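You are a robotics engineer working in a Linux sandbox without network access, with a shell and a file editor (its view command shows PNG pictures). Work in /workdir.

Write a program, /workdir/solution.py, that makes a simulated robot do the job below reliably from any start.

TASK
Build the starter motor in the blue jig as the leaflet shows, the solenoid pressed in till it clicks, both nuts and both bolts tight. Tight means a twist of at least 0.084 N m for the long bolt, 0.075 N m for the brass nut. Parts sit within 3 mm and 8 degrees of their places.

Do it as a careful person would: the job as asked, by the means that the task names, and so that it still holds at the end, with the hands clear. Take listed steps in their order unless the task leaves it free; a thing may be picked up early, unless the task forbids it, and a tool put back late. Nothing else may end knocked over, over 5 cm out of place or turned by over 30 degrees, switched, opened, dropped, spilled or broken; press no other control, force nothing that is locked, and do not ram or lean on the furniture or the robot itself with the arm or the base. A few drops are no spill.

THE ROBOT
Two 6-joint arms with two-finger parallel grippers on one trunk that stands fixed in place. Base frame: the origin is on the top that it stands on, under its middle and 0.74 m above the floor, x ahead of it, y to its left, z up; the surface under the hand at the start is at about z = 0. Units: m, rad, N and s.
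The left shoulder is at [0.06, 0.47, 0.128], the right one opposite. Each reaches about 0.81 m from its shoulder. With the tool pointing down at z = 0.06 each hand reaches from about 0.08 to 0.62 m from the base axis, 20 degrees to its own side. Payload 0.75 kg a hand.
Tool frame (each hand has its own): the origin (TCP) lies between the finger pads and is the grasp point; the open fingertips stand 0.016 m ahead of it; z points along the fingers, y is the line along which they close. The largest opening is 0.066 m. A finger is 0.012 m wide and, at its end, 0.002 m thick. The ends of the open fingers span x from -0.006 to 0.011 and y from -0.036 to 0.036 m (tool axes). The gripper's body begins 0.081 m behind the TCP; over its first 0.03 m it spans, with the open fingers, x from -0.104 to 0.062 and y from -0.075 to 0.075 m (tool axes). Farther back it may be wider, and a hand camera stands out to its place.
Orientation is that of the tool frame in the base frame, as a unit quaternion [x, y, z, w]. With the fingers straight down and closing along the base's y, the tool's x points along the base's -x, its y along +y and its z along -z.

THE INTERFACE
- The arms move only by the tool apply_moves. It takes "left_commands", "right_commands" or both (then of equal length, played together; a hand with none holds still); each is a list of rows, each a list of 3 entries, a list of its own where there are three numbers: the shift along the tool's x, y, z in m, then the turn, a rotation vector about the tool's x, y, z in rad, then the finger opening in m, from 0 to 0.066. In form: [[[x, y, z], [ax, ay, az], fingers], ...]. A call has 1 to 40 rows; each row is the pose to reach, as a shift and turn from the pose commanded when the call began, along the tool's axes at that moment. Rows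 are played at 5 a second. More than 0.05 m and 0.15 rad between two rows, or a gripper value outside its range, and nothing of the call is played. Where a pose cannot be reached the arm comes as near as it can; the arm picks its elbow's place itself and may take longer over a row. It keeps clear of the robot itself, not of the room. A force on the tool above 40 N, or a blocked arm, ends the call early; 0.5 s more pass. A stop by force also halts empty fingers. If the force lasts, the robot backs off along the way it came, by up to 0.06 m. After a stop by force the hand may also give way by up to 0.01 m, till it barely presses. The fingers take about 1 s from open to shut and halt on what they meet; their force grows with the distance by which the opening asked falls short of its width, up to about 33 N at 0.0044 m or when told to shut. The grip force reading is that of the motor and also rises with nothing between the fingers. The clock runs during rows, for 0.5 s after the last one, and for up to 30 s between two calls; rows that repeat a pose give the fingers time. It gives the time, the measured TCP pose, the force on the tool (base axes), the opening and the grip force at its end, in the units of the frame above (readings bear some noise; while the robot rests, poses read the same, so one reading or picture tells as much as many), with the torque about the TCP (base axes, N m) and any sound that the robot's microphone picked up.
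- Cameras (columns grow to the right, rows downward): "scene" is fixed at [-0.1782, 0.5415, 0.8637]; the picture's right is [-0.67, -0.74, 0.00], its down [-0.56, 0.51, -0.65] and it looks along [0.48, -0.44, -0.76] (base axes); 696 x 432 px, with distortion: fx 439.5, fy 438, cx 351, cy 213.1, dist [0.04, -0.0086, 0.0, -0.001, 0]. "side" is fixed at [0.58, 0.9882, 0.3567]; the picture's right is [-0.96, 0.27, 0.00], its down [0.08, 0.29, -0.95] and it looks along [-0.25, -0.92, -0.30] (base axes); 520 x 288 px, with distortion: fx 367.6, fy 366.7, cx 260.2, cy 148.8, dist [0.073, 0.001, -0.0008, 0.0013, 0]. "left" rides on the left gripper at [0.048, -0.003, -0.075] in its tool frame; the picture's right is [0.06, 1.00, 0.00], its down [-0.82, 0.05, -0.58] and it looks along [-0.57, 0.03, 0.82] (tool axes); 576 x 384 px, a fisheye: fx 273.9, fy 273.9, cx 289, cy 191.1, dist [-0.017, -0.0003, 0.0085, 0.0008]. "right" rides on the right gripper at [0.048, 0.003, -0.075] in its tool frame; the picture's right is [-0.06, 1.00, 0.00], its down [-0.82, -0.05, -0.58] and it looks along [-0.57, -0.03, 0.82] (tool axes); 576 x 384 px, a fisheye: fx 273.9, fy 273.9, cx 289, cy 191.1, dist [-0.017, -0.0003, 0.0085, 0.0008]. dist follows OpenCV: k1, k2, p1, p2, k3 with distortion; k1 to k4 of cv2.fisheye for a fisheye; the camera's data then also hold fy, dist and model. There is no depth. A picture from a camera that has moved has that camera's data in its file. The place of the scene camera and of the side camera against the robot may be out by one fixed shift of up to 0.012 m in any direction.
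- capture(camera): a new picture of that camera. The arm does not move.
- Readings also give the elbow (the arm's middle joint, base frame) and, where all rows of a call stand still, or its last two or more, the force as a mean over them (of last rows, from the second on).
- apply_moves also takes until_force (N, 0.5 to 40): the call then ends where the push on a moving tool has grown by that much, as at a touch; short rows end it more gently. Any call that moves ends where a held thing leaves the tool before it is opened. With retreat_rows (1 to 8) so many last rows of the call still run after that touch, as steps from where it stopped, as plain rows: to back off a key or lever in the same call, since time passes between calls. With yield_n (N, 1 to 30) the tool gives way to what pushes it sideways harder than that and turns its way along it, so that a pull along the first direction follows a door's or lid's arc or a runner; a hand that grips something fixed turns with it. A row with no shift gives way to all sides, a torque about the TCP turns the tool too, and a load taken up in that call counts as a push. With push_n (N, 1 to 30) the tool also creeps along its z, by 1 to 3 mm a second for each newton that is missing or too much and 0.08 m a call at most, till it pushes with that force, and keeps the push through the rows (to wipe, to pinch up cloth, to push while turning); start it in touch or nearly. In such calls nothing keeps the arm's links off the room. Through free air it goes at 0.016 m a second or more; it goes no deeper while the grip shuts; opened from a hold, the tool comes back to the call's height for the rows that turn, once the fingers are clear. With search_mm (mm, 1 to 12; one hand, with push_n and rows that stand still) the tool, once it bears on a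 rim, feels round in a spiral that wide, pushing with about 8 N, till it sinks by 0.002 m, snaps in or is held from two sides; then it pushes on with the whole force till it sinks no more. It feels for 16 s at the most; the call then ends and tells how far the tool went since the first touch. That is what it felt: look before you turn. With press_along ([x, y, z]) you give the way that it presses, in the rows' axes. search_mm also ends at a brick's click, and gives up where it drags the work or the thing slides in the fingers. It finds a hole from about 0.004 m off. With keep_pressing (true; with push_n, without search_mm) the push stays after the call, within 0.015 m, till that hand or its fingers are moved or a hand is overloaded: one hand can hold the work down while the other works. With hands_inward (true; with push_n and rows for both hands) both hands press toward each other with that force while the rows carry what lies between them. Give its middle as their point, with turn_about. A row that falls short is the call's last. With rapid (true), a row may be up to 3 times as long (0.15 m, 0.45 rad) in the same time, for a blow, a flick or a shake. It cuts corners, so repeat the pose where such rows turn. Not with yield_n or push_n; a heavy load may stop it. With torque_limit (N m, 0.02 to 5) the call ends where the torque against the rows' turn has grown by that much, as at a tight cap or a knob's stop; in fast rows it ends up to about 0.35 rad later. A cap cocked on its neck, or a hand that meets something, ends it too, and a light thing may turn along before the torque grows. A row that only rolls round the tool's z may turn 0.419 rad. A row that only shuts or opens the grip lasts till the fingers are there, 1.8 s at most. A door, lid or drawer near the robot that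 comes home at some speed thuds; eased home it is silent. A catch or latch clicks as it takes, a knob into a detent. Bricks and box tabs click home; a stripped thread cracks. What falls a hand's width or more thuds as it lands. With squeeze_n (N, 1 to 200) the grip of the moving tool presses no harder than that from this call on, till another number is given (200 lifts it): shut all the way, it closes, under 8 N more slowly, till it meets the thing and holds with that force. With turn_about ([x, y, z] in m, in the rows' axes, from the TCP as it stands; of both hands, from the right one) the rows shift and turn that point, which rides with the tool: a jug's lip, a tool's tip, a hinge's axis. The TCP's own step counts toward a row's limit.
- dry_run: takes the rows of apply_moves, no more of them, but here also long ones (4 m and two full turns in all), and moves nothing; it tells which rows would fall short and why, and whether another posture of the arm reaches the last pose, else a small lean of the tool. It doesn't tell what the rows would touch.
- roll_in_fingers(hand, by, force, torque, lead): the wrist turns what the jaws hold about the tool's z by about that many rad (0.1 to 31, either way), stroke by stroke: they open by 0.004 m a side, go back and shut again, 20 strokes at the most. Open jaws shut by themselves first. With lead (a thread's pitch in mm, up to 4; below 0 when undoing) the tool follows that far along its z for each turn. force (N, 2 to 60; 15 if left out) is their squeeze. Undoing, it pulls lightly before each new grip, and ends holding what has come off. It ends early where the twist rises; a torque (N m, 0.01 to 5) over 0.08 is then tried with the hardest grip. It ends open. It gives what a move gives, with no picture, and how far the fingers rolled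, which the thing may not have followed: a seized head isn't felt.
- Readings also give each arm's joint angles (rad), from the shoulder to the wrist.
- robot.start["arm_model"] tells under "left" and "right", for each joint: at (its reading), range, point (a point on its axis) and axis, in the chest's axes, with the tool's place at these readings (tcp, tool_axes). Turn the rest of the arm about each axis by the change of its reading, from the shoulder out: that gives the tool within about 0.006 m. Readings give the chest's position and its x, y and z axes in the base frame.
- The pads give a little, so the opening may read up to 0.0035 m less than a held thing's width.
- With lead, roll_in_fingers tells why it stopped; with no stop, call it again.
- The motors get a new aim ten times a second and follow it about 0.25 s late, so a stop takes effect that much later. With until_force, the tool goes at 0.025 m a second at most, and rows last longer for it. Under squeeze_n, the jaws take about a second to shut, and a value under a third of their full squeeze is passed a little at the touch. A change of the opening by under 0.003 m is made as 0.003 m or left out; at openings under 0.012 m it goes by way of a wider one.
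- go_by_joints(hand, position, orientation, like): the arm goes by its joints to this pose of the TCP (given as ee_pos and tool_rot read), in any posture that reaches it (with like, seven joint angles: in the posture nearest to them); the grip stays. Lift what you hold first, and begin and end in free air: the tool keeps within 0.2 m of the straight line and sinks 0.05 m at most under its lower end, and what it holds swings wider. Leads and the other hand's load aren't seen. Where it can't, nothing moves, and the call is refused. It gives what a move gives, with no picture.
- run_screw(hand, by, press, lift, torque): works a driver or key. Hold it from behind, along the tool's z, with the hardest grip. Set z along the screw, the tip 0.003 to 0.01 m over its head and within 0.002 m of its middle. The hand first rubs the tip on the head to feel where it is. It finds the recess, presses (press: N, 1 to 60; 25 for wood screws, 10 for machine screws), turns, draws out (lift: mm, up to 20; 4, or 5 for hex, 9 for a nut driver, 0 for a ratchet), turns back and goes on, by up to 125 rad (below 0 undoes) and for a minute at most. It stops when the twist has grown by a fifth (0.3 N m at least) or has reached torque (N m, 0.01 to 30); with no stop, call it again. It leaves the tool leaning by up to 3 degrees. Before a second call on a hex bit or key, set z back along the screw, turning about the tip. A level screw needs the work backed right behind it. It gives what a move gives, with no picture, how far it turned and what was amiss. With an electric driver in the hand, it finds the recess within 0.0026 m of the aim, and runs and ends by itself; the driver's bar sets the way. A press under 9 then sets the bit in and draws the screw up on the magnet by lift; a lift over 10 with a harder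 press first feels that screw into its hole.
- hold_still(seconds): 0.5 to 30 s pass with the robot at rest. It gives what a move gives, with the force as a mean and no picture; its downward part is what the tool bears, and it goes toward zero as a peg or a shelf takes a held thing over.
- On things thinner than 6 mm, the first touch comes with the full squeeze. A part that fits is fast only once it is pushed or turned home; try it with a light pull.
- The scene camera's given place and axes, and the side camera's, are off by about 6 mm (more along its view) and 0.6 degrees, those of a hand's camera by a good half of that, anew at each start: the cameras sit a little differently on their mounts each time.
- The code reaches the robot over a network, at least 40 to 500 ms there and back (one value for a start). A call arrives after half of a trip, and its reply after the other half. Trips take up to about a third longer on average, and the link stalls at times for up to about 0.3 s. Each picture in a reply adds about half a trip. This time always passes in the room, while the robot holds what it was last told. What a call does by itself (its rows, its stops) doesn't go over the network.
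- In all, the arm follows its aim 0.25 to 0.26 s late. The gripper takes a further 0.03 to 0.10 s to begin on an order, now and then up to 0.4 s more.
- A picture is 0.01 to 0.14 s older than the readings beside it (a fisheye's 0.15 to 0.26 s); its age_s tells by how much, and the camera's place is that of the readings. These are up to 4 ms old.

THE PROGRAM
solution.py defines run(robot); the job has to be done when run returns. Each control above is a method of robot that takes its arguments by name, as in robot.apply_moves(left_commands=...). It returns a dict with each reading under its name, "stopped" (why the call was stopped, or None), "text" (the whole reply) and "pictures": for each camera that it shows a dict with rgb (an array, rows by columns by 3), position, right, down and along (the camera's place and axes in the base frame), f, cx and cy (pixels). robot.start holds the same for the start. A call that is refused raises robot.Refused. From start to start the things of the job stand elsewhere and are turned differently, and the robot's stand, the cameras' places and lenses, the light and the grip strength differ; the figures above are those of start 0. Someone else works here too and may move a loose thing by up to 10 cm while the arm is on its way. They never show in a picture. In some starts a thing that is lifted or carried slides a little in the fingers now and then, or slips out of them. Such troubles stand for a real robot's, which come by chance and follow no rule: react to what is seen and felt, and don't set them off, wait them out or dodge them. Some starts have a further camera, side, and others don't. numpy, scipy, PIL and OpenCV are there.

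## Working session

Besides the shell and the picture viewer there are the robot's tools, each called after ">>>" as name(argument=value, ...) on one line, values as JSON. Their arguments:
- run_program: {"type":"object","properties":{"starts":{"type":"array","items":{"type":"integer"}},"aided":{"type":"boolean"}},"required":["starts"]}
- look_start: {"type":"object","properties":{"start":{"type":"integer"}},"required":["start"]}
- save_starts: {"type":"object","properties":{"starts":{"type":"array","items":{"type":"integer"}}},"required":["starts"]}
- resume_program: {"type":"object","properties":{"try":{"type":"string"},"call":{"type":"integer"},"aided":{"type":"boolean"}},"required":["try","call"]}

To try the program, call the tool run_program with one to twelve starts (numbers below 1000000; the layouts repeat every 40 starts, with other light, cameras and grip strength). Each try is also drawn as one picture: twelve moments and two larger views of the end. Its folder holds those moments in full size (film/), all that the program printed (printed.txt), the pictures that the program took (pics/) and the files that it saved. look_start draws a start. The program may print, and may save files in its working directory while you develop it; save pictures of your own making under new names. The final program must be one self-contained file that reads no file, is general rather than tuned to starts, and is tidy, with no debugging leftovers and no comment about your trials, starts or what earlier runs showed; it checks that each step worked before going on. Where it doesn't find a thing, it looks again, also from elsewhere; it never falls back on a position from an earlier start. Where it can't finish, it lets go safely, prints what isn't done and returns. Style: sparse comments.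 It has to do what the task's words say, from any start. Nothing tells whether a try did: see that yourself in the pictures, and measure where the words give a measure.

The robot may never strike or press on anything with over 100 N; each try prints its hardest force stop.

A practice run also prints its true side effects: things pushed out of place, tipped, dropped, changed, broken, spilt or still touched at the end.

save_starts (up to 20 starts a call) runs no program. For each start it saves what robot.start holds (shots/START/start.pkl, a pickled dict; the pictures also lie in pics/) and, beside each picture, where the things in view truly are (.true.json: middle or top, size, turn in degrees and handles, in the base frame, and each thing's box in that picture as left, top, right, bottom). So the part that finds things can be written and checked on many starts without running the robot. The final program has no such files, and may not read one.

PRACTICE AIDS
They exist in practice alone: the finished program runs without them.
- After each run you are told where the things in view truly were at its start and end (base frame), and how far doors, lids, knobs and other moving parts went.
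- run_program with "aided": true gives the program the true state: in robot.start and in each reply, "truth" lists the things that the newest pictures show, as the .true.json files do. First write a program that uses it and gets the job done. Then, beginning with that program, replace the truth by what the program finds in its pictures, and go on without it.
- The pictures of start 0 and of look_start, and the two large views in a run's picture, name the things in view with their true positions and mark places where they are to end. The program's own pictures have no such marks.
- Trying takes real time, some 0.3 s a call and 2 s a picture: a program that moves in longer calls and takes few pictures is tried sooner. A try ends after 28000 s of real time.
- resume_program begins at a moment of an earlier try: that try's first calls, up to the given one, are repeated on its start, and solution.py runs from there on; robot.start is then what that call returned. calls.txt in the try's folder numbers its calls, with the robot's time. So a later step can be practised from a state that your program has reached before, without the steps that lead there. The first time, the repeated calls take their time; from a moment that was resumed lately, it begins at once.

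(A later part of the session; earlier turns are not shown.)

```bash
cd /workdir; cat src/e_arm.py src/f_room.py
```

```text
# ---------------------------------------------------------------- arms

ELBOW, FOREARM, HAND = np.array([0.0596, 0, 0.3]), 0.3, 0.1997
JOINT_AXES = (2, 1, 1, 2, 1, 2)
JOINT_LOW = np.array([-2.9, -1.5, 0.45, -2.3, 0.25, -2.98])
JOINT_HIGH = np.array([2.9, 1.18, 2.9, 2.3, 2.14, 2.98])
STIFFNESS = np.array([43, 200, 210, 10, 37, 10.0])
PLAY = np.array([1.8, 9, 5.8, 2, 3.6, 1.5]) * MM
DOWN = np.diag([-1.0, 1, -1, 1])
OPEN = 0.066


class Trouble(Exception):
    """A step didn't go as planned."""


def spin(axis, angles):
    T = np.tile(np.eye(4), np.shape(angles) + (1, 1))
    a, b = (axis + 1) % 3, (axis + 2) % 3
    T[..., a, a] = T[..., b, b] = np.cos(angles)
    T[..., b, a] = np.sin(angles)
    T[..., a, b] = -T[..., b, a]
    return T


def links(base, q):
    """The frame after each joint; the last is the tool's."""
    frames, T = [], base
    for j, axis in enumerate(JOINT_AXES):
        T = T @ pose({2: ELBOW, 3: FOREARM * EZ, 5: HAND * EZ}.get(j, 0)) @ spin(axis, q[..., j])
        frames.append(T)
    return frames


def joints_for(T):
    """Joint angles for tool poses in the shoulder's frame; a pose out of reach gives a straight elbow."""
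    x, y, z = np.moveaxis(T[..., :3, 3] - HAND * T[..., :3, 2], -1, 0)
    upper, bend, span = norm(ELBOW), np.arctan2(ELBOW[0], ELBOW[2]), np.sqrt(x * x + y * y + z * z)
    a = np.arccos(np.clip((upper ** 2 + span ** 2 - FOREARM ** 2) / (2 * upper * span), -1, 1))
    b = np.arccos(np.clip((span ** 2 - upper ** 2 - FOREARM ** 2) / (2 * upper * FOREARM), -1, 1))
    waist, shoulder, elbow = np.arctan2(y, x), np.arctan2(np.hypot(x, y), z) - a - bend, b + bend
    M = spin(1, -shoulder - elbow) @ spin(2, -waist) @ T
    return np.stack([waist, shoulder, elbow, np.arctan2(M[..., 1, 2], M[..., 0, 2]),
                     np.arccos(np.clip(M[..., 2, 2], -1, 1)), np.arctan2(M[..., 2, 1], -M[..., 2, 0])], -1)


def slack(q):
    """How far joint angles are from their nearest limit."""
    return np.minimum(q - JOINT_LOW, JOINT_HIGH - q).min(-1)


def jacobian(frames):
    """Twist of the tool, in its own frame, per turn of each joint."""
    back = inv(frames[-1])
    return np.array([adjoint(back @ T)[:, 3 + axis] for T, axis in zip(frames, JOINT_AXES)]).T


def steps_between(poses):
    moves = np.linalg.norm(np.diff(poses[:, :3, 3], axis=0), axis=1)
    cosines = (np.einsum('nij,nij->n', poses[1:, :3, :3], poses[:-1, :3, :3]) - 1) / 2
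    return moves, np.arccos(np.clip(cosines, -1, 1))


class Arm:
    """One arm. Poses are true ones: the readings, corrected by what the cameras have shown."""

    def __init__(self, robot, name):
        self.robot, self.name, self.side = robot, name, 1 if name == 'left' else -1
        self.shoulder = pose(np.add(robot.start['chest position'], (0.06, 0.47 * self.side, 0)))
        self.base = self.fitted = self.shoulder
        self.zero, self.tip, self.sightings = np.zeros(6), np.eye(4), []
        self.read(robot.start)
        self.aim, self.aimed, self.opening = self.reading, self.q, OPEN
        self.mount = inv(self.reading) @ Picture(robot.start['pictures'][name]).given
        self.sag, self.play, self.doubt = np.array([0, -9, -7, 0, -3, 0]) * MM, PLAY.copy(), 3.0
        self.adrift, self.held, self.grip, self.load, self.sounds = True, None, None, 0.0, []

    def read(self, reply):
        def get(key):
            return np.array(reply[f'{self.name}_{key}'], float)

        self.reading = pose(get('ee_pos'), Rotation.from_quat(get('tool_rot')).as_matrix())
        q = get('joint angles')[[0, 1, 3, 4, 5, 6]] * np.where(np.array(JOINT_AXES) == 2, -self.side, 1)
        frames = links(self.shoulder, q)
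        self.q = q + np.linalg.pinv(jacobian(frames)[:3], 0.05) @ (inv(frames[-1]) @ self.reading)[:3, 3]
        self.gap, self.force, self.torque = float(get('finger_gap')), get('wrist_force'), get('torque')
        self.squeeze = float(get('grip_force'))

    def frames(self, q):
        frames = links(self.base, q + self.zero)
        return frames[:-1] + [frames[-1] @ self.tip]

    @property
    def tool(self):
        return self.frames(self.q)[-1]

    def solve(self, T):
        return joints_for(inv(self.base) @ T @ inv(self.tip)) - self.zero

    def learn(self, q, tool, spread):
        """Refits the joints' zeros and both ends of the arm to every true tool pose seen so far."""
        weight = np.linalg.inv(spread + np.diag([0.0007] * 3 + [0.003] * 3) ** 2)
        self.sightings = [s for s in self.sightings if np.abs(s[0] - q).max() > 0.15] + [(q, tool, weight)]
        self.base = self.fitted
        prior = np.repeat([0.012, 0.035, 0.006, 0.003, 0.003, 0.003], 3) ** -2.0
        for _ in range(2):
            away = np.r_[self.zero, untwist(inv(self.shoulder) @ self.base), untwist(self.tip)]
            H, b = np.diag(prior), -prior * away
            for q, tool, weight in self.sightings:
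                frames = self.frames(q)
                A = np.c_[jacobian(frames), adjoint(inv(frames[-1]) @ self.base), np.eye(6)]
                miss = untwist(inv(frames[-1]) @ tool)
                weight = weight / max(1, miss @ weight @ miss / 30) ** 0.5
                H, b = H + A.T @ weight @ A, b + A.T @ weight @ miss
            x = np.linalg.solve(H, b)
            self.zero, self.base, self.tip = self.zero + x[:6], self.base @ twist(x[6:12]), self.tip @ twist(x[12:])
        self.fitted = self.base

    def correct(self, tool, share=1.0):
        """Takes this as the tool's true pose, for moves nearby."""
        now = self.tool
        self.base = now @ twist(share * untwist(inv(now) @ tool)) @ inv(now) @ self.base

    def line(self, T, step=0.012):
        """Joint angles along the straight line from the tool to T."""
        start = self.tool
        move = untwist(inv(start) @ T)
        n = int(max(norm(move[:3]) / step, norm(move[3:]) / (step * 8))) + 1
        path = self.solve(np.array([start @ twist(move * (i + 1) / n) for i in range(n)]))
        if slack(path).min() < -0.06 or np.abs(np.diff(np.r_[[self.q], path], axis=0)).max() > 0.6:
            raise Trouble(f"the {self.name} arm can't reach along that line")
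        return path

    def give(self, q, force):
        """How far the joints' aims must lead for the tool to exert this force."""
        frames = self.frames(q)
        return jacobian(frames)[:3].T @ (force @ frames[-1][:3, :3]) / STIFFNESS

    def _paced(self, path, speed, ease):
        """One set of joint angles per row, at this speed, slowing toward the end."""
        path = np.r_[[self.q], path]
        fine = np.concatenate([np.linspace(a, b, int(np.abs(b - a).max() / 0.02) + 1, endpoint=False)
                               for a, b in zip(path, path[1:])] + [path[-1:]])
        moves, turns = steps_between(links(self.shoulder, fine)[-1])
        rows = np.r_[0, np.cumsum(np.max([moves / (0.2 * speed), turns / min(0.135, 3 * speed),
                                          np.abs(np.diff(fine, axis=0)).max(1) / 0.2], 0) + 1e-9)]
        marks = np.linspace(0, rows[-1], int(rows[-1]) + 2)
        if ease and rows[-1] > 0.5:
            marks = np.r_[marks[:-1], marks[-1] - marks[1] * np.array([0.45, 0.12, 0])]
        return np.array([np.interp(marks, rows, column) for column in fine.T]).T

    def follow(self, path, speed=0.2, opening=None, push=None, free=True, ease=True, rest=0, **limits):
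        """Plays a joint path, leading each joint by its friction, and by a push (N) if one is given."""
        points = self._paced(np.array(path), speed, ease)
        ways, way = [], np.zeros(6)
        for i, step in enumerate(np.diff(points, axis=0)):
            ahead = points[min(i + 6, len(points) - 1)] - points[i]
            way = np.where((np.abs(ahead) > 0.0004) & (ahead * step > 0), np.sign(step), way)
            ways.append(way)
        borne = np.linspace(self.give(points[0], self.load * EZ), self.give(points[-1], self.load * EZ), len(ways))
        idle = np.clip((self.aimed - self.q - self.sag - borne[0]) / self.play, -0.6, 0.6)
        ways = np.array(ways)
        aims = points[1:] + self.sag + borne + self.play * np.where(ways == 0, idle, ways)
        if push is not None:
            aims = np.r_[aims, aims[-1] + np.linspace(0, self.give(points[-1], push), int(norm(push) / 4) + 2)[1:]]
        self.opening = self.opening if opening is None else min(opening, OPEN)
        whole = self._send(np.r_[aims, np.tile(aims[-1], (rest, 1))], **limits)
        self.doubt += 0.03 + min(1.0, 2 * np.abs(points[-1] - points[0]).max() ** 2)
        if whole and free and push is None:
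            way = way * (np.abs(points[-1] - points[max(0, len(points) - 7)]) > 0.0004)
            surprise = np.clip(self.aimed - self.q - self.sag - borne[-1] - self.play * way, -0.03, 0.03) * (way != 0)
            gain = self.doubt / (self.doubt + 1)
            self.sag, self.doubt = self.sag + gain * surprise, gain
            far = np.abs(points[-1] - points[0]) > 0.008
            self.play = np.clip(self.play + 0.06 * (1 - gain) * surprise * way * far, 0.6 * PLAY, 1.5 * PLAY)
        return whole

    def _send(self, aims, **limits):
        aims = np.r_[[self.aimed], aims]
        moves, turns = steps_between(links(self.shoulder, aims)[-1])
        parts = np.maximum(moves / 0.046, turns / 0.14).astype(int) + 1
        aims = np.concatenate([np.linspace(a, b, n + 1)[1:] for a, b, n in zip(aims, aims[1:], parts)])
        for batch in np.array_split(aims, -(-len(aims) // 40)):
            poses = links(self.shoulder, batch)[-1]
            rows = [[xi[:3].tolist(), xi[3:].tolist(), self.opening] for xi in map(untwist, inv(self.aim) @ poses)]
            reply = self.call('apply_moves', **{f'{self.name}_commands': rows}, **limits)
            self.aim, self.aimed = poses[-1], batch[-1]
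            if reply['stopped'] or 'short' in reply['text']:
                self.lose_aim()
                return False
        return True

    def call(self, control, **arguments):
        reply = getattr(self.robot, control)(**arguments)
        self.read(reply)
        self.sounds.append(reply['text'])
        return reply

    def lose_aim(self):
        self.aim, self.aimed, self.adrift = self.reading, self.q, True

    def find_aim(self):
        """In free air, makes the robot's commanded pose a known one again."""
        if self.adrift:
            aim = links(self.shoulder, self.aimed)[-1]
            self.call('go_by_joints', hand=self.name, position=aim[:3, 3].tolist(),
                      orientation=Rotation.from_matrix(aim[:3, :3]).as_quat().tolist(),
                      like=np.insert(self.aimed * np.where(np.array(JOINT_AXES) == 2, -self.side, 1), 2, 0).tolist())
            self.aim, self.adrift = aim, False

    def go(self, T, speed=0.1, within=None, **options):
        """Moves the tool straight to T, with up to three corrections to come within that distance."""
        whole = self.follow(self.line(T), speed, **options)
        for _ in range(3 if within and whole else 0):
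            miss = untwist(inv(self.tool) @ T)
            if norm(miss[:3]) + 0.03 * norm(miss[3:]) > within:
                whole = self.follow(self.line(T), 0.03)
        return whole

    def set_fingers(self, opening, **limits):
        self.opening = min(opening, OPEN)
        self._send(self.aimed[None], **limits)

    def picture(self):
        return Picture(self.robot.capture(camera=self.name)['pictures'][self.name])


# ---------------------------------------------------------------- the room and routes through it

WALL = 0.735
POSTS = np.array([(0, 0, 0.03, 0.065), *[(-0.17 * z, 0, z, 0.045) for z in np.arange(0.09, 0.7, 0.05)],
                  *[(0.06, y, z, r) for y in (-0.47, 0.47) for z, r in ((-0.13, 0.19), (0.05, 0.085), (0.11, 0.08))]])
HAND_BALLS = np.array([(0, 0, -0.01, 0.04), (0, 0.03, -0.05, 0.04), (0, -0.03, -0.05, 0.04), (0, 0.05, -0.095, 0.04),
                       (0, -0.05, -0.095, 0.04), (0.04, 0, -0.085, 0.035), (-0.065, 0, -0.125, 0.06),
                       (0, 0, -0.14, 0.05), (0, 0, -0.2, 0.055)])
UPPER_ARM = np.array([(0, 0, 0.19), (0, 0, 0.25), (0, 0, 0.3)])
LOWER_ARM = np.array([(0, 0, z) for z in np.linspace(0, 0.3, 7)])
LINK_RADIUS = 0.06
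PAD, PAD_HALF, TIP = 0.0014, 0.007, 0.0178


class Thing:
    def __init__(self, name, T):
        self.name, self.shape, self.T = name, shape_of(name), T
        self.seated = self.covered = False

    @property
    def middle(self):
        return apply(self.T, self.shape.middle)


def thinned(points, size):
    return points[np.unique(np.floor(points / size), axis=0, return_index=True)[1]]


@functools.cache
def finger_points():
    shape = shape_of('fingerp')
    points = np.r_[shape.points, shape.skin]
    tip = points[:, 2] > -0.008
    pad = [(x, y, z) for x in np.linspace(PAD - PAD_HALF, PAD + PAD_HALF, 5) for y in (0, 0.003) for z in TIP - np.arange(3) * 0.0035]
    return np.r_[pad, thinned(points[tip], 0.0035), thinned(points[~tip], 0.009)]


def hand_points(gap):
    """Points on the hand in the tool's axes, each with the room that it needs."""
    finger, palm = finger_points() + gap / 2 * EY, shape_of('palm').skin
    return np.r_[finger, finger * [1, -1, 1], palm], np.r_[np.zeros(2 * len(finger)), np.full(len(palm), 0.006)]


def link_points(frames):
    return np.concatenate([apply(frames[1], UPPER_ARM), apply(frames[2], LOWER_ARM)], -2)


class Room:
    """Both arms and all that is known to stand around them."""

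    def __init__(self, robot):
        self.robot, self.things = robot, []
        self.arms = [Arm(robot, name) for name in ('left', 'right')]
        self.floor = 0.155
        self.rng = np.random.default_rng(0)

    def other(self, arm):
        return self.arms[arm is self.arms[0]]

    def named(self, name):
        return [t for t in self.things if t.name == name]

    def balls(self, arm, q, grip=None, thing=None):
        """The arm at q, with what it holds, as rows of x, y, z and radius."""
        frames = arm.frames(q)
        joints = link_points(frames)
        balls = [np.c_[joints, np.full(len(joints), LINK_RADIUS)],
                 np.c_[apply(frames[-1], HAND_BALLS[:, :3]), HAND_BALLS[:, 3]]]
        if arm.held:
            balls.append([[*apply(frames[-1] @ arm.grip, arm.held.shape.middle), arm.held.shape.radius]])
        return np.concatenate(balls)

    def clearance(self, arm, q, gap, most=0.02, skip=(), balls=None, load=True):
        """The free room around the arm in each of the postures q, up to most."""
        frames = arm.frames(np.atleast_2d(q))
        points, radii = hand_points(gap)
        if arm.held and load:
            skin = apply(arm.grip, thinned(arm.held.shape.skin, 0.008))
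            points, radii = np.r_[points, skin], np.r_[radii, np.zeros(len(skin))]
        points = np.concatenate([apply(frames[-1], points), link_points(frames)], 1).astype('f4')
        radii = np.r_[radii, np.full(points.shape[1] - len(radii), LINK_RADIUS)].astype('f4')
        free = np.minimum(np.minimum(points[..., 2] - self.floor, WALL - points[..., 0]) - radii, most).min(1)
        other = self.other(arm)
        balls = np.r_[POSTS, self.balls(other, other.q) if balls is None else balls]
        coarse = np.concatenate([apply(frames[-1], HAND_BALLS[:, :3]), link_points(frames)], 1)
        sizes = np.r_[HAND_BALLS[:, 3], np.full(coarse.shape[1] - len(HAND_BALLS), LINK_RADIUS)]
        near = np.linalg.norm(coarse[:, :, None] - balls[:, :3], axis=-1) - sizes[:, None] - balls[:, 3]
        for ball in np.flatnonzero(near.min((0, 1)) < most + 0.1):
            k = np.flatnonzero(near[..., ball].min(1) < most + 0.1)
            away = np.linalg.norm(points[k] - balls[ball, :3].astype('f4'), axis=-1) - radii - balls[ball, 3]
            free[k] = np.minimum(free[k], away.min(1))
        low, high = points.min(1) - LINK_RADIUS - most, points.max(1) + LINK_RADIUS + most
        for thing in self.things:
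            shape, middle = thing.shape, thing.middle
            k = np.flatnonzero(((middle + shape.radius > low) & (middle - shape.radius < high)).all(1) & (free > -0.004))
            if thing is arm.held or thing in skip or thing.covered or not len(k):
                continue
            local = apply(inv(thing.T).astype('f4'), points[k])
            rough = np.maximum(shape.low.astype('f4') - local, local - shape.high.astype('f4')).max(-1) - radii
            i, j = np.nonzero(rough < free[k, None])
            if len(i):
                np.minimum.at(free, k[i], shape.distance(local[i, j], most + radii[j].max()) - radii[j])
        return free

    def route(self, arm, goal, margin=0.02):
        """A joint path to the goal that keeps clear of everything."""
        gap, ends = max(arm.gap, arm.opening) if not arm.held else arm.gap, np.array([arm.q, goal])
        tight = self.clearance(arm, ends, gap, margin)
        places = arm.frames(ends)[-1][:, :3, 3]

        def passes(q):
            away = np.linalg.norm(arm.frames(q)[-1][:, None, :3, 3] - places, axis=-1)
            need = np.minimum((np.minimum(0.7 * tight, tight - 0.002) + 0.2 * away).min(1), margin - 1e-4)
            return self.clearance(arm, q, gap, margin) >= need

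        def open_between(a, b):
            q = np.linspace(a, b, int(np.abs((b - a) * [1, 1, 1, 0.5, 0.5, 0.3]).max() / 0.03) + 2)
            return passes(q[2::4]).all() and passes(q).all() if len(q) > 8 else passes(q).all()

        if open_between(*ends):
            return [goal]
        nodes, known = ends, {(0, 1): False}
        for spread in (0.3, 0.6, 1.0, 1.0):
            share = np.clip(self.rng.uniform(-0.3, 1.3, (60, 1)), 0, 1)
            fresh = ends[0] + share * (ends[1] - ends[0]) + self.rng.normal(0, spread, (60, 6)) * [0.3, 0.3, 0.4, 0.3, 0.4, 0.3]
            fresh[:, 1] -= spread * self.rng.uniform(0, 0.7, 60)
            exits = [arm.solve(shift(z=up) @ T @ shift(z=-back)) for T in arm.frames(ends)[-1]
                     for up, back in ((0, 0.06 * spread), (0.1 * spread, 0.1 * spread), (0.15 * spread, 0))]
            fresh = np.clip(np.r_[fresh, exits], JOINT_LOW + 0.05, JOINT_HIGH - 0.05)
            nodes = np.r_[nodes, fresh[passes(fresh)]]
            cost = np.linalg.norm((nodes[:, None] - nodes) * [1, 1, 1, 0.5, 0.5, 0.3], axis=-1) ** 1.1 + 0.05
            for _ in range(60):
                for (i, j), free in known.items():
                    cost[i, j] = cost[j, i] = cost[i, j] if free else 0
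                before = dijkstra(cost, indices=0, return_predecessors=True)[1]
                if before[1] < 0:
                    break
                path = [1]
                while path[0]:
                    path.insert(0, before[path[0]])
                for leg in zip(path, path[1:]):
                    if leg not in known:
                        known[leg] = open_between(*nodes[list(leg)])
                    if not known[leg]:
                        break
                else:
                    return list(nodes[path[1:]])
        raise Trouble(f'no free way for the {arm.name} arm')

    def travel(self, arm, goal, speed=0.22):
        if np.abs(goal - arm.q).max() > 0.01:
            arm.find_aim()
            if not arm.follow(self.route(arm, goal), speed) and np.abs(goal - arm.q).max() > 0.08:
                raise Trouble(f'the {arm.name} arm was stopped on its way')

    def park(self, arm):
        self.travel(arm, np.array([-0.2 * arm.side, -0.45, 1.9, 0, 1.3, 0]))

    def make_way(self, arm, postures):
        """Parks the other arm if it stands near any of these postures."""
        other = self.other(arm)
        theirs, mine = self.balls(other, other.q), np.concatenate([self.balls(arm, q) for q in postures])
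        if (np.linalg.norm(mine[:, None, :3] - theirs[:, :3], axis=-1) - mine[:, 3:] - theirs[:, 3]).min() < 0.03:
            self.park(other)
```

```bash
cd /workdir; cat src/g_look.py src/h_plan.py
```

```text
# ---------------------------------------------------------------- looking with the hands' cameras

def fingers_at(chain, gap):
    return [(shape_of(name), [*chain, shift(y=side * gap / 2)]) for name, side in (('fingerp', 1), ('fingerm', -1))]


class View:
    """A picture from a hand's camera, with the true pose of that hand still to be fitted."""

    def __init__(self, arm, place=0.0025, angle=0.01):
        self.arm, self.picture = arm, arm.picture()
        self.q, self.gap = arm.q, arm.gap
        self.tool = Guess(arm.tool, place, angle, (0, 0, -0.03))
        self.camera = [self.tool, arm.mount]
        for shape, chain in fingers_at([inv(arm.mount)], self.gap):
            for solid in shape.solids:
                rim = apply(Sight.product(chain), np.concatenate([edge[0] for edge in solid.edges(4)]) * MM)
                rim = rim[unit(rim)[:, 2] > 0.15]
                if len(rim) > 2:
                    hull = cv2.convexHull(self.picture.pixels(rim).astype(np.int32))
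                    cv2.fillConvexPoly(self.picture.blocked, hull, 1)
                    cv2.polylines(self.picture.blocked, [hull], True, 1, 7)


def screens_before(eye, solid, solids):
    """The solids, each a shape with a chain, that may hide a part of this one."""
    def cone(shape, chain):
        ray = apply(Sight.product(chain), shape.middle) - eye
        return unit(ray), np.arcsin(min(1, shape.radius / norm(ray))), norm(ray)

    way, width, far = cone(*solid)
    found = []
    for other in solids:
        ray, spread, away = cone(*other)
        if other is not solid and way @ ray > np.cos(width + spread) and away - other[0].radius < far + solid[0].radius:
            found.append((away, other))
    return [other for _, other in sorted(found, key=lambda entry: entry[0])]


def sights_of(room, views, things, chains=None):
    """Sights of these things in these views; chains gives the poses of those being fitted."""
    chains, sights = chains or {}, []
    tools = {arm: arm.tool for arm in room.arms} | {view.arm: view.tool for view in views}
    chains = {arm.held: [tools[arm], arm.grip] for arm in room.arms if arm.held} | chains
    solids = {t: (t.shape, chains.get(t, [t.T])) for t in room.things if not t.covered and t.name != 'leaflet'}
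    for view in views:
        eye, other = Sight.product(view.camera), room.other(view.arm)
        hand = [*fingers_at([tools[other]], other.gap), (shape_of('palm'), [tools[other]])]
        for thing in things:
            shape, chain = solids[thing]
            middle = apply(inv(eye) @ Sight.product(chain), shape.middle)
            if norm(middle) < 0.42 and unit(middle)[2] > 0.4 - shape.radius / norm(middle):
                screens = screens_before(eye[:3, 3], solids[thing], [*solids.values(), *hand])
                sights.append(Sight(view.picture, view.camera, shape, chain, screens, min(1, 0.2 / norm(middle)) ** 2))
                sights[-1].thing, sights[-1].view = thing, view
    return sights


def agreement(sights, thing=None, view=None):
    """The share of the expected edges that the pictures show."""
    chosen = [s for s in sights if thing in (None, s.thing) and view in (None, s.view) and len(s.k) >= 8]
    return sum(s.match() * len(s.k) for s in chosen) / max(1, sum(len(s.k) for s in chosen))


def viewpoints(arm, target, distances, rises, above=0.25):
    """Postures whose camera shows the target above the picture's middle, with the ways they look."""
    grid = np.meshgrid(np.arange(24) * np.pi / 12, np.array(rises) * DEG, distances, [0, np.pi])
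    azimuth, rise, distance, roll = (a.ravel() for a in grid)
    frames = spin(2, azimuth) @ spin(1, np.pi / 2 + rise)
    frames[:, :3, 3] = target - distance[:, None] * frames[:, :3, 2]
    q = arm.solve(frames @ spin(2, roll - np.pi / 2) @ rx(-above) @ inv(arm.mount))
    keep = slack(q) > 0.08
    return q[keep], frames[keep]


def calibrate_mount(arm, room):
    """Fits the camera's place on the hand to the fingers that it sees."""
    mount, sights = Guess(arm.mount, 0.002, 0.005), []
    for opening in (OPEN, 0.02):
        arm.set_fingers(opening)
        picture = arm.picture()
        picture.blocked[300:] = 1
        sights += [Sight(picture, [mount], *finger) for finger in fingers_at([], arm.gap)]
    hunt(sights, mount)
    fit(sights, [mount], (2.5, 1.5, 1, 0.7))
    arm.mount = mount.T
    arm.set_fingers(OPEN)


def blue_spot(picture, camera):
    """The middle of the largest patch of the jig's blue on the bench, and its area."""
    x, y = np.meshgrid(np.arange(0.1, 0.52, 0.004), np.arange(-0.35, 0.35, 0.004))
    points = np.stack([x, y, np.full(x.shape, 0.03)], -1)
    pixels = picture.pixels(apply(inv(camera), points))
    r, g, b = np.moveaxis(cv2.remap(picture.rgb, pixels.astype('f4'), None, cv2.INTER_LINEAR) + 4.0, -1, 0)
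    blue = ndimage.binary_opening(picture.shows(pixels) & (b > 1.45 * r) & (b > 1.25 * g), iterations=2)
    patches, count = ndimage.label(ndimage.binary_closing(blue, iterations=4))
    if not count:
        return None, 0
    patch = patches == np.bincount(patches[patches > 0]).argmax()
    return points[patch].mean(0), patch.sum() * 0.004 ** 2


def find_jig(room):
    """Finds the jig in the scene camera or, failing that, from the hands."""
    for arm in (None, *room.arms, None):
        if arm:
            q, _ = viewpoints(arm, np.array([0.3, 0, 0]), [0.38], [60, 75])
            room.travel(arm, q[np.abs(q - arm.q).max(1).argmin()])
        picture = arm.picture() if arm else Picture(room.robot.capture(camera='scene')['pictures']['scene'])
        place, area = blue_spot(picture, picture.given)
        if area > 0.008:
            jig = Guess(shift(*place[:2]) @ rz(-np.pi / 2), (0.015, 0.015, 0.005), (0.005, 0.005, 0.08))
            sights = [Sight(picture, [picture.given], shape_of('jig'), [jig])]
            hunt(sights, jig)
            fit(sights, [jig])
            if sights[0].match() > 0.25:
                return Thing('jig', shift(*jig.T[:2, 3]) @ rz(heading(jig.T[:3, 0])))
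        if arm:
            room.park(arm)
    raise Trouble("the jig wasn't found")


def calibrate_arm(room, arm, jig):
    """Learns the arm's errors from views of the jig in postures as unlike as can be."""
    q, _ = viewpoints(arm, jig.middle, [0.24, 0.3], [45, 60, 75, 88])
    q = q[(room.clearance(arm, q, OPEN, 0.04) > 0.03) & (slack(q) > 0.15)]
    tried, count = [], 0
    while count < 4:
        if len(tried) == 10 or not len(q):
            raise Trouble(f"the {arm.name} camera doesn't make out the jig")
        novelty = np.linalg.norm((q[:, None] - tried) * [1, 2, 2, 1, 1, 0.4], axis=-1).min(1) if tried else -np.abs(q - arm.q).max(1)
        tried.append(q[novelty.argmax()])
        room.travel(arm, tried[-1])
        view = View(arm, *((0.008, 0.05) if count == 0 else (0.006, 0.03)))
        sights = sights_of(room, [view], [jig])
        hunt(sights, view.tool, 8000)
        fit(sights, [view.tool], (6, 4, 2.5, 1.5, 1, 0.7))
        if agreement(sights) > 0.35:
            arm.learn(view.q, view.tool.T, view.tool.spread)
            count += 1


# ---------------------------------------------------------------- choosing grasps

BACK = 0.055
AZIMUTHS = np.arange(0, 360, 15)
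TILTS = (0, 10, 20, 30, 40, 50, 60, 75, 90)


class Pinch:
    """A band of a part (mm) for the fingers to close on, along its y turned by one of these angles."""

    def __init__(self, low, high, width, at=(0, 0), angles=AZIMUTHS, tilt=90, cost=0.0):
        self.low, self.high, self.width, self.at = low * MM, high * MM, width * MM, np.array(at) * MM
        self.angles, self.tilt, self.cost = angles, tilt, cost

    def tool(self, tilt, flip):
        along = np.clip((self.high - self.low) / 2, 0.003, 0.008)
        height = self.low + along * np.cos(tilt) + PAD_HALF * abs(np.sin(tilt))
        return shift(*self.at, height) @ rz(flip) @ ry(tilt) @ DOWN @ shift(-PAD, 0, along - TIP)


class Part:
    def __init__(self, weight, pinches, keyed=False, stands=True):
        self.weight, self.keyed, self.stands = weight, keyed, stands
        kinds = [(pinch, tilt, flip) for pinch in pinches for flip in ((0, np.pi) if pinch.at.any() else (0,))
                 for tilt in sorted({*TILTS, *np.negative(TILTS)}) if abs(tilt) <= pinch.tilt]
        self.pinches = [kind[0] for kind in kinds]
        self.tools = spin(2, AZIMUTHS * DEG)[:, None] @ [pinch.tool(tilt * DEG, flip) for pinch, tilt, flip in kinds]
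        self.widths = np.tile([pinch.width for pinch in self.pinches], (len(AZIMUTHS), 1))
        self.merit = np.array([np.where(np.isin(AZIMUTHS, pinch.angles), -pinch.cost - abs(tilt) / 50, -np.inf)
                               for pinch, tilt, _ in kinds]).T


SIXTHS = range(0, 360, 60)
PARTS = {
    'nose': Part(3, [Pinch(55, 66.6, 18.3, (0, 39.6), [270], 30), Pinch(55, 66.6, 6.1, (0, 33.5), [45, 60, 75, 90, 105, 120, 135], 30, 0.3)], keyed=True),
    'pinion': Part(2, [Pinch(63, 76, 25.8), Pinch(42, 56, 39.2, cost=0.5)]),
    'ring': Part(0.5, [Pinch(14, 25, 60, tilt=40)]),
    'carrier': Part(1, [Pinch(66.7, 76, 32.1, (-7.6, 0), [90, 210, 330], 50), Pinch(56, 65, 43.8, cost=0.5)], stands=False),
    'planet': Part(0.2, [Pinch(4, 12, 18, tilt=40)]),
    'bearing': Part(0.3, [Pinch(3, 10.5, 21, tilt=40)]),
    'armature': Part(4, [Pinch(91, 107, 27.8), Pinch(52, 70, 44.4, cost=0.5)], stands=False),
    'barrel': Part(3, [Pinch(73, 90, 2.5, (0, 31.3), tilt=40)]),
    'plunger': Part(1, [Pinch(29, 44, 21.8)]),
    'solenoid': Part(3, [Pinch(48, 66, 51.2), Pinch(33, 50, 51.2, cost=0.2)], keyed=True),
    'brushes': Part(0.5, [Pinch(3, 11.6, 55.6, angles=[45, 135, 225, 315], tilt=50)], keyed=True),
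    'cover': Part(0.7, [Pinch(27, 37.5, 20.2, tilt=50)], keyed=True),
    'nut': Part(0.1, [Pinch(3, 9, 11, angles=SIXTHS, tilt=40)]),
    'bolt': Part(0.2, [Pinch(127.5, 134, 10.4, angles=SIXTHS, tilt=50)], stands=False),
}


def reachable(arm, tools, rise):
    """How easily the arm reaches these tool poses and those behind and above them; -inf if not at all."""
    q = arm.solve(np.array([tools, tools @ shift(z=-BACK), shift(z=rise) @ tools]))
    reach = slack(q).min(0)
    return np.where((reach > 0.03) & (np.abs(q - q[0]).max((0, -1)) < 0.9), np.minimum(reach / 0.25, 1), -np.inf)


def rate(room, arm, tools, widths, rise, ways, skip=(), wanted=True):
    """Rates tool poses, each with the first of the (height, spare opening) ways that leaves the hand room."""
    score = np.where(wanted, reachable(arm, tools, rise), -np.inf)
    roomy, chosen = np.full(score.shape, -np.inf), np.zeros((*score.shape, 2))
    for height, spare, cost in ways:
        for width in np.unique(widths):
            k = np.isfinite(score) & (widths == width) & (roomy < 1 - cost)
            if k.any():
                free = np.full(k.sum(), 0.004)
                for back, gap, passed in ((0, spare, skip), (0.015, spare, skip), (0.035, spare, skip), (BACK, spare, skip)):
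                    live = free > 0
                    if live.any():
                        q = arm.solve(shift(z=height) @ tools[k][live] @ shift(z=-back))
                        free[live] = np.minimum(free[live], room.clearance(
                            arm, q, min(width + gap, OPEN), 0.004, passed, np.zeros((0, 4)), load=False))
                merit = np.where(free > 0.0003, free / 0.004 - cost, -np.inf)
                chosen[k] = np.where((merit > roomy[k])[:, None], (height, spare), chosen[k])
                roomy[k] = np.maximum(roomy[k], merit)
    return score + roomy, chosen


PICKING = ((0, 0.02, 0), (0, 0.012, 0.2), (0, 0.007, 0.6))


def releases(drop):
    return [(height, 0.006, height / 0.012) for height in np.arange(0, drop + 1e-6, 0.003)]


class Seat:
    """Where a part goes: its pose, the heights at which to line it up, and how far it may slide home alone."""

    def __init__(self, T, gates, drop=0.0):
        self.T, self.gates, self.drop = T, gates, drop


def rate_picks(room, arm, thing, rise=0.03):
    part = PARTS[thing.name]
    return rate(room, arm, thing.T @ part.tools, part.widths, rise, PICKING, wanted=np.isfinite(part.merit))


def rate_seat(room, arm, thing, seat):
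    part = PARTS[thing.name]
    score = rate(room, arm, seat.T @ part.tools, part.widths, seat.gates[0], releases(seat.drop), [thing],
                 np.isfinite(part.merit) | (not part.keyed))[0]
    return score if part.keyed else np.broadcast_to(score.max(0), score.shape)
```

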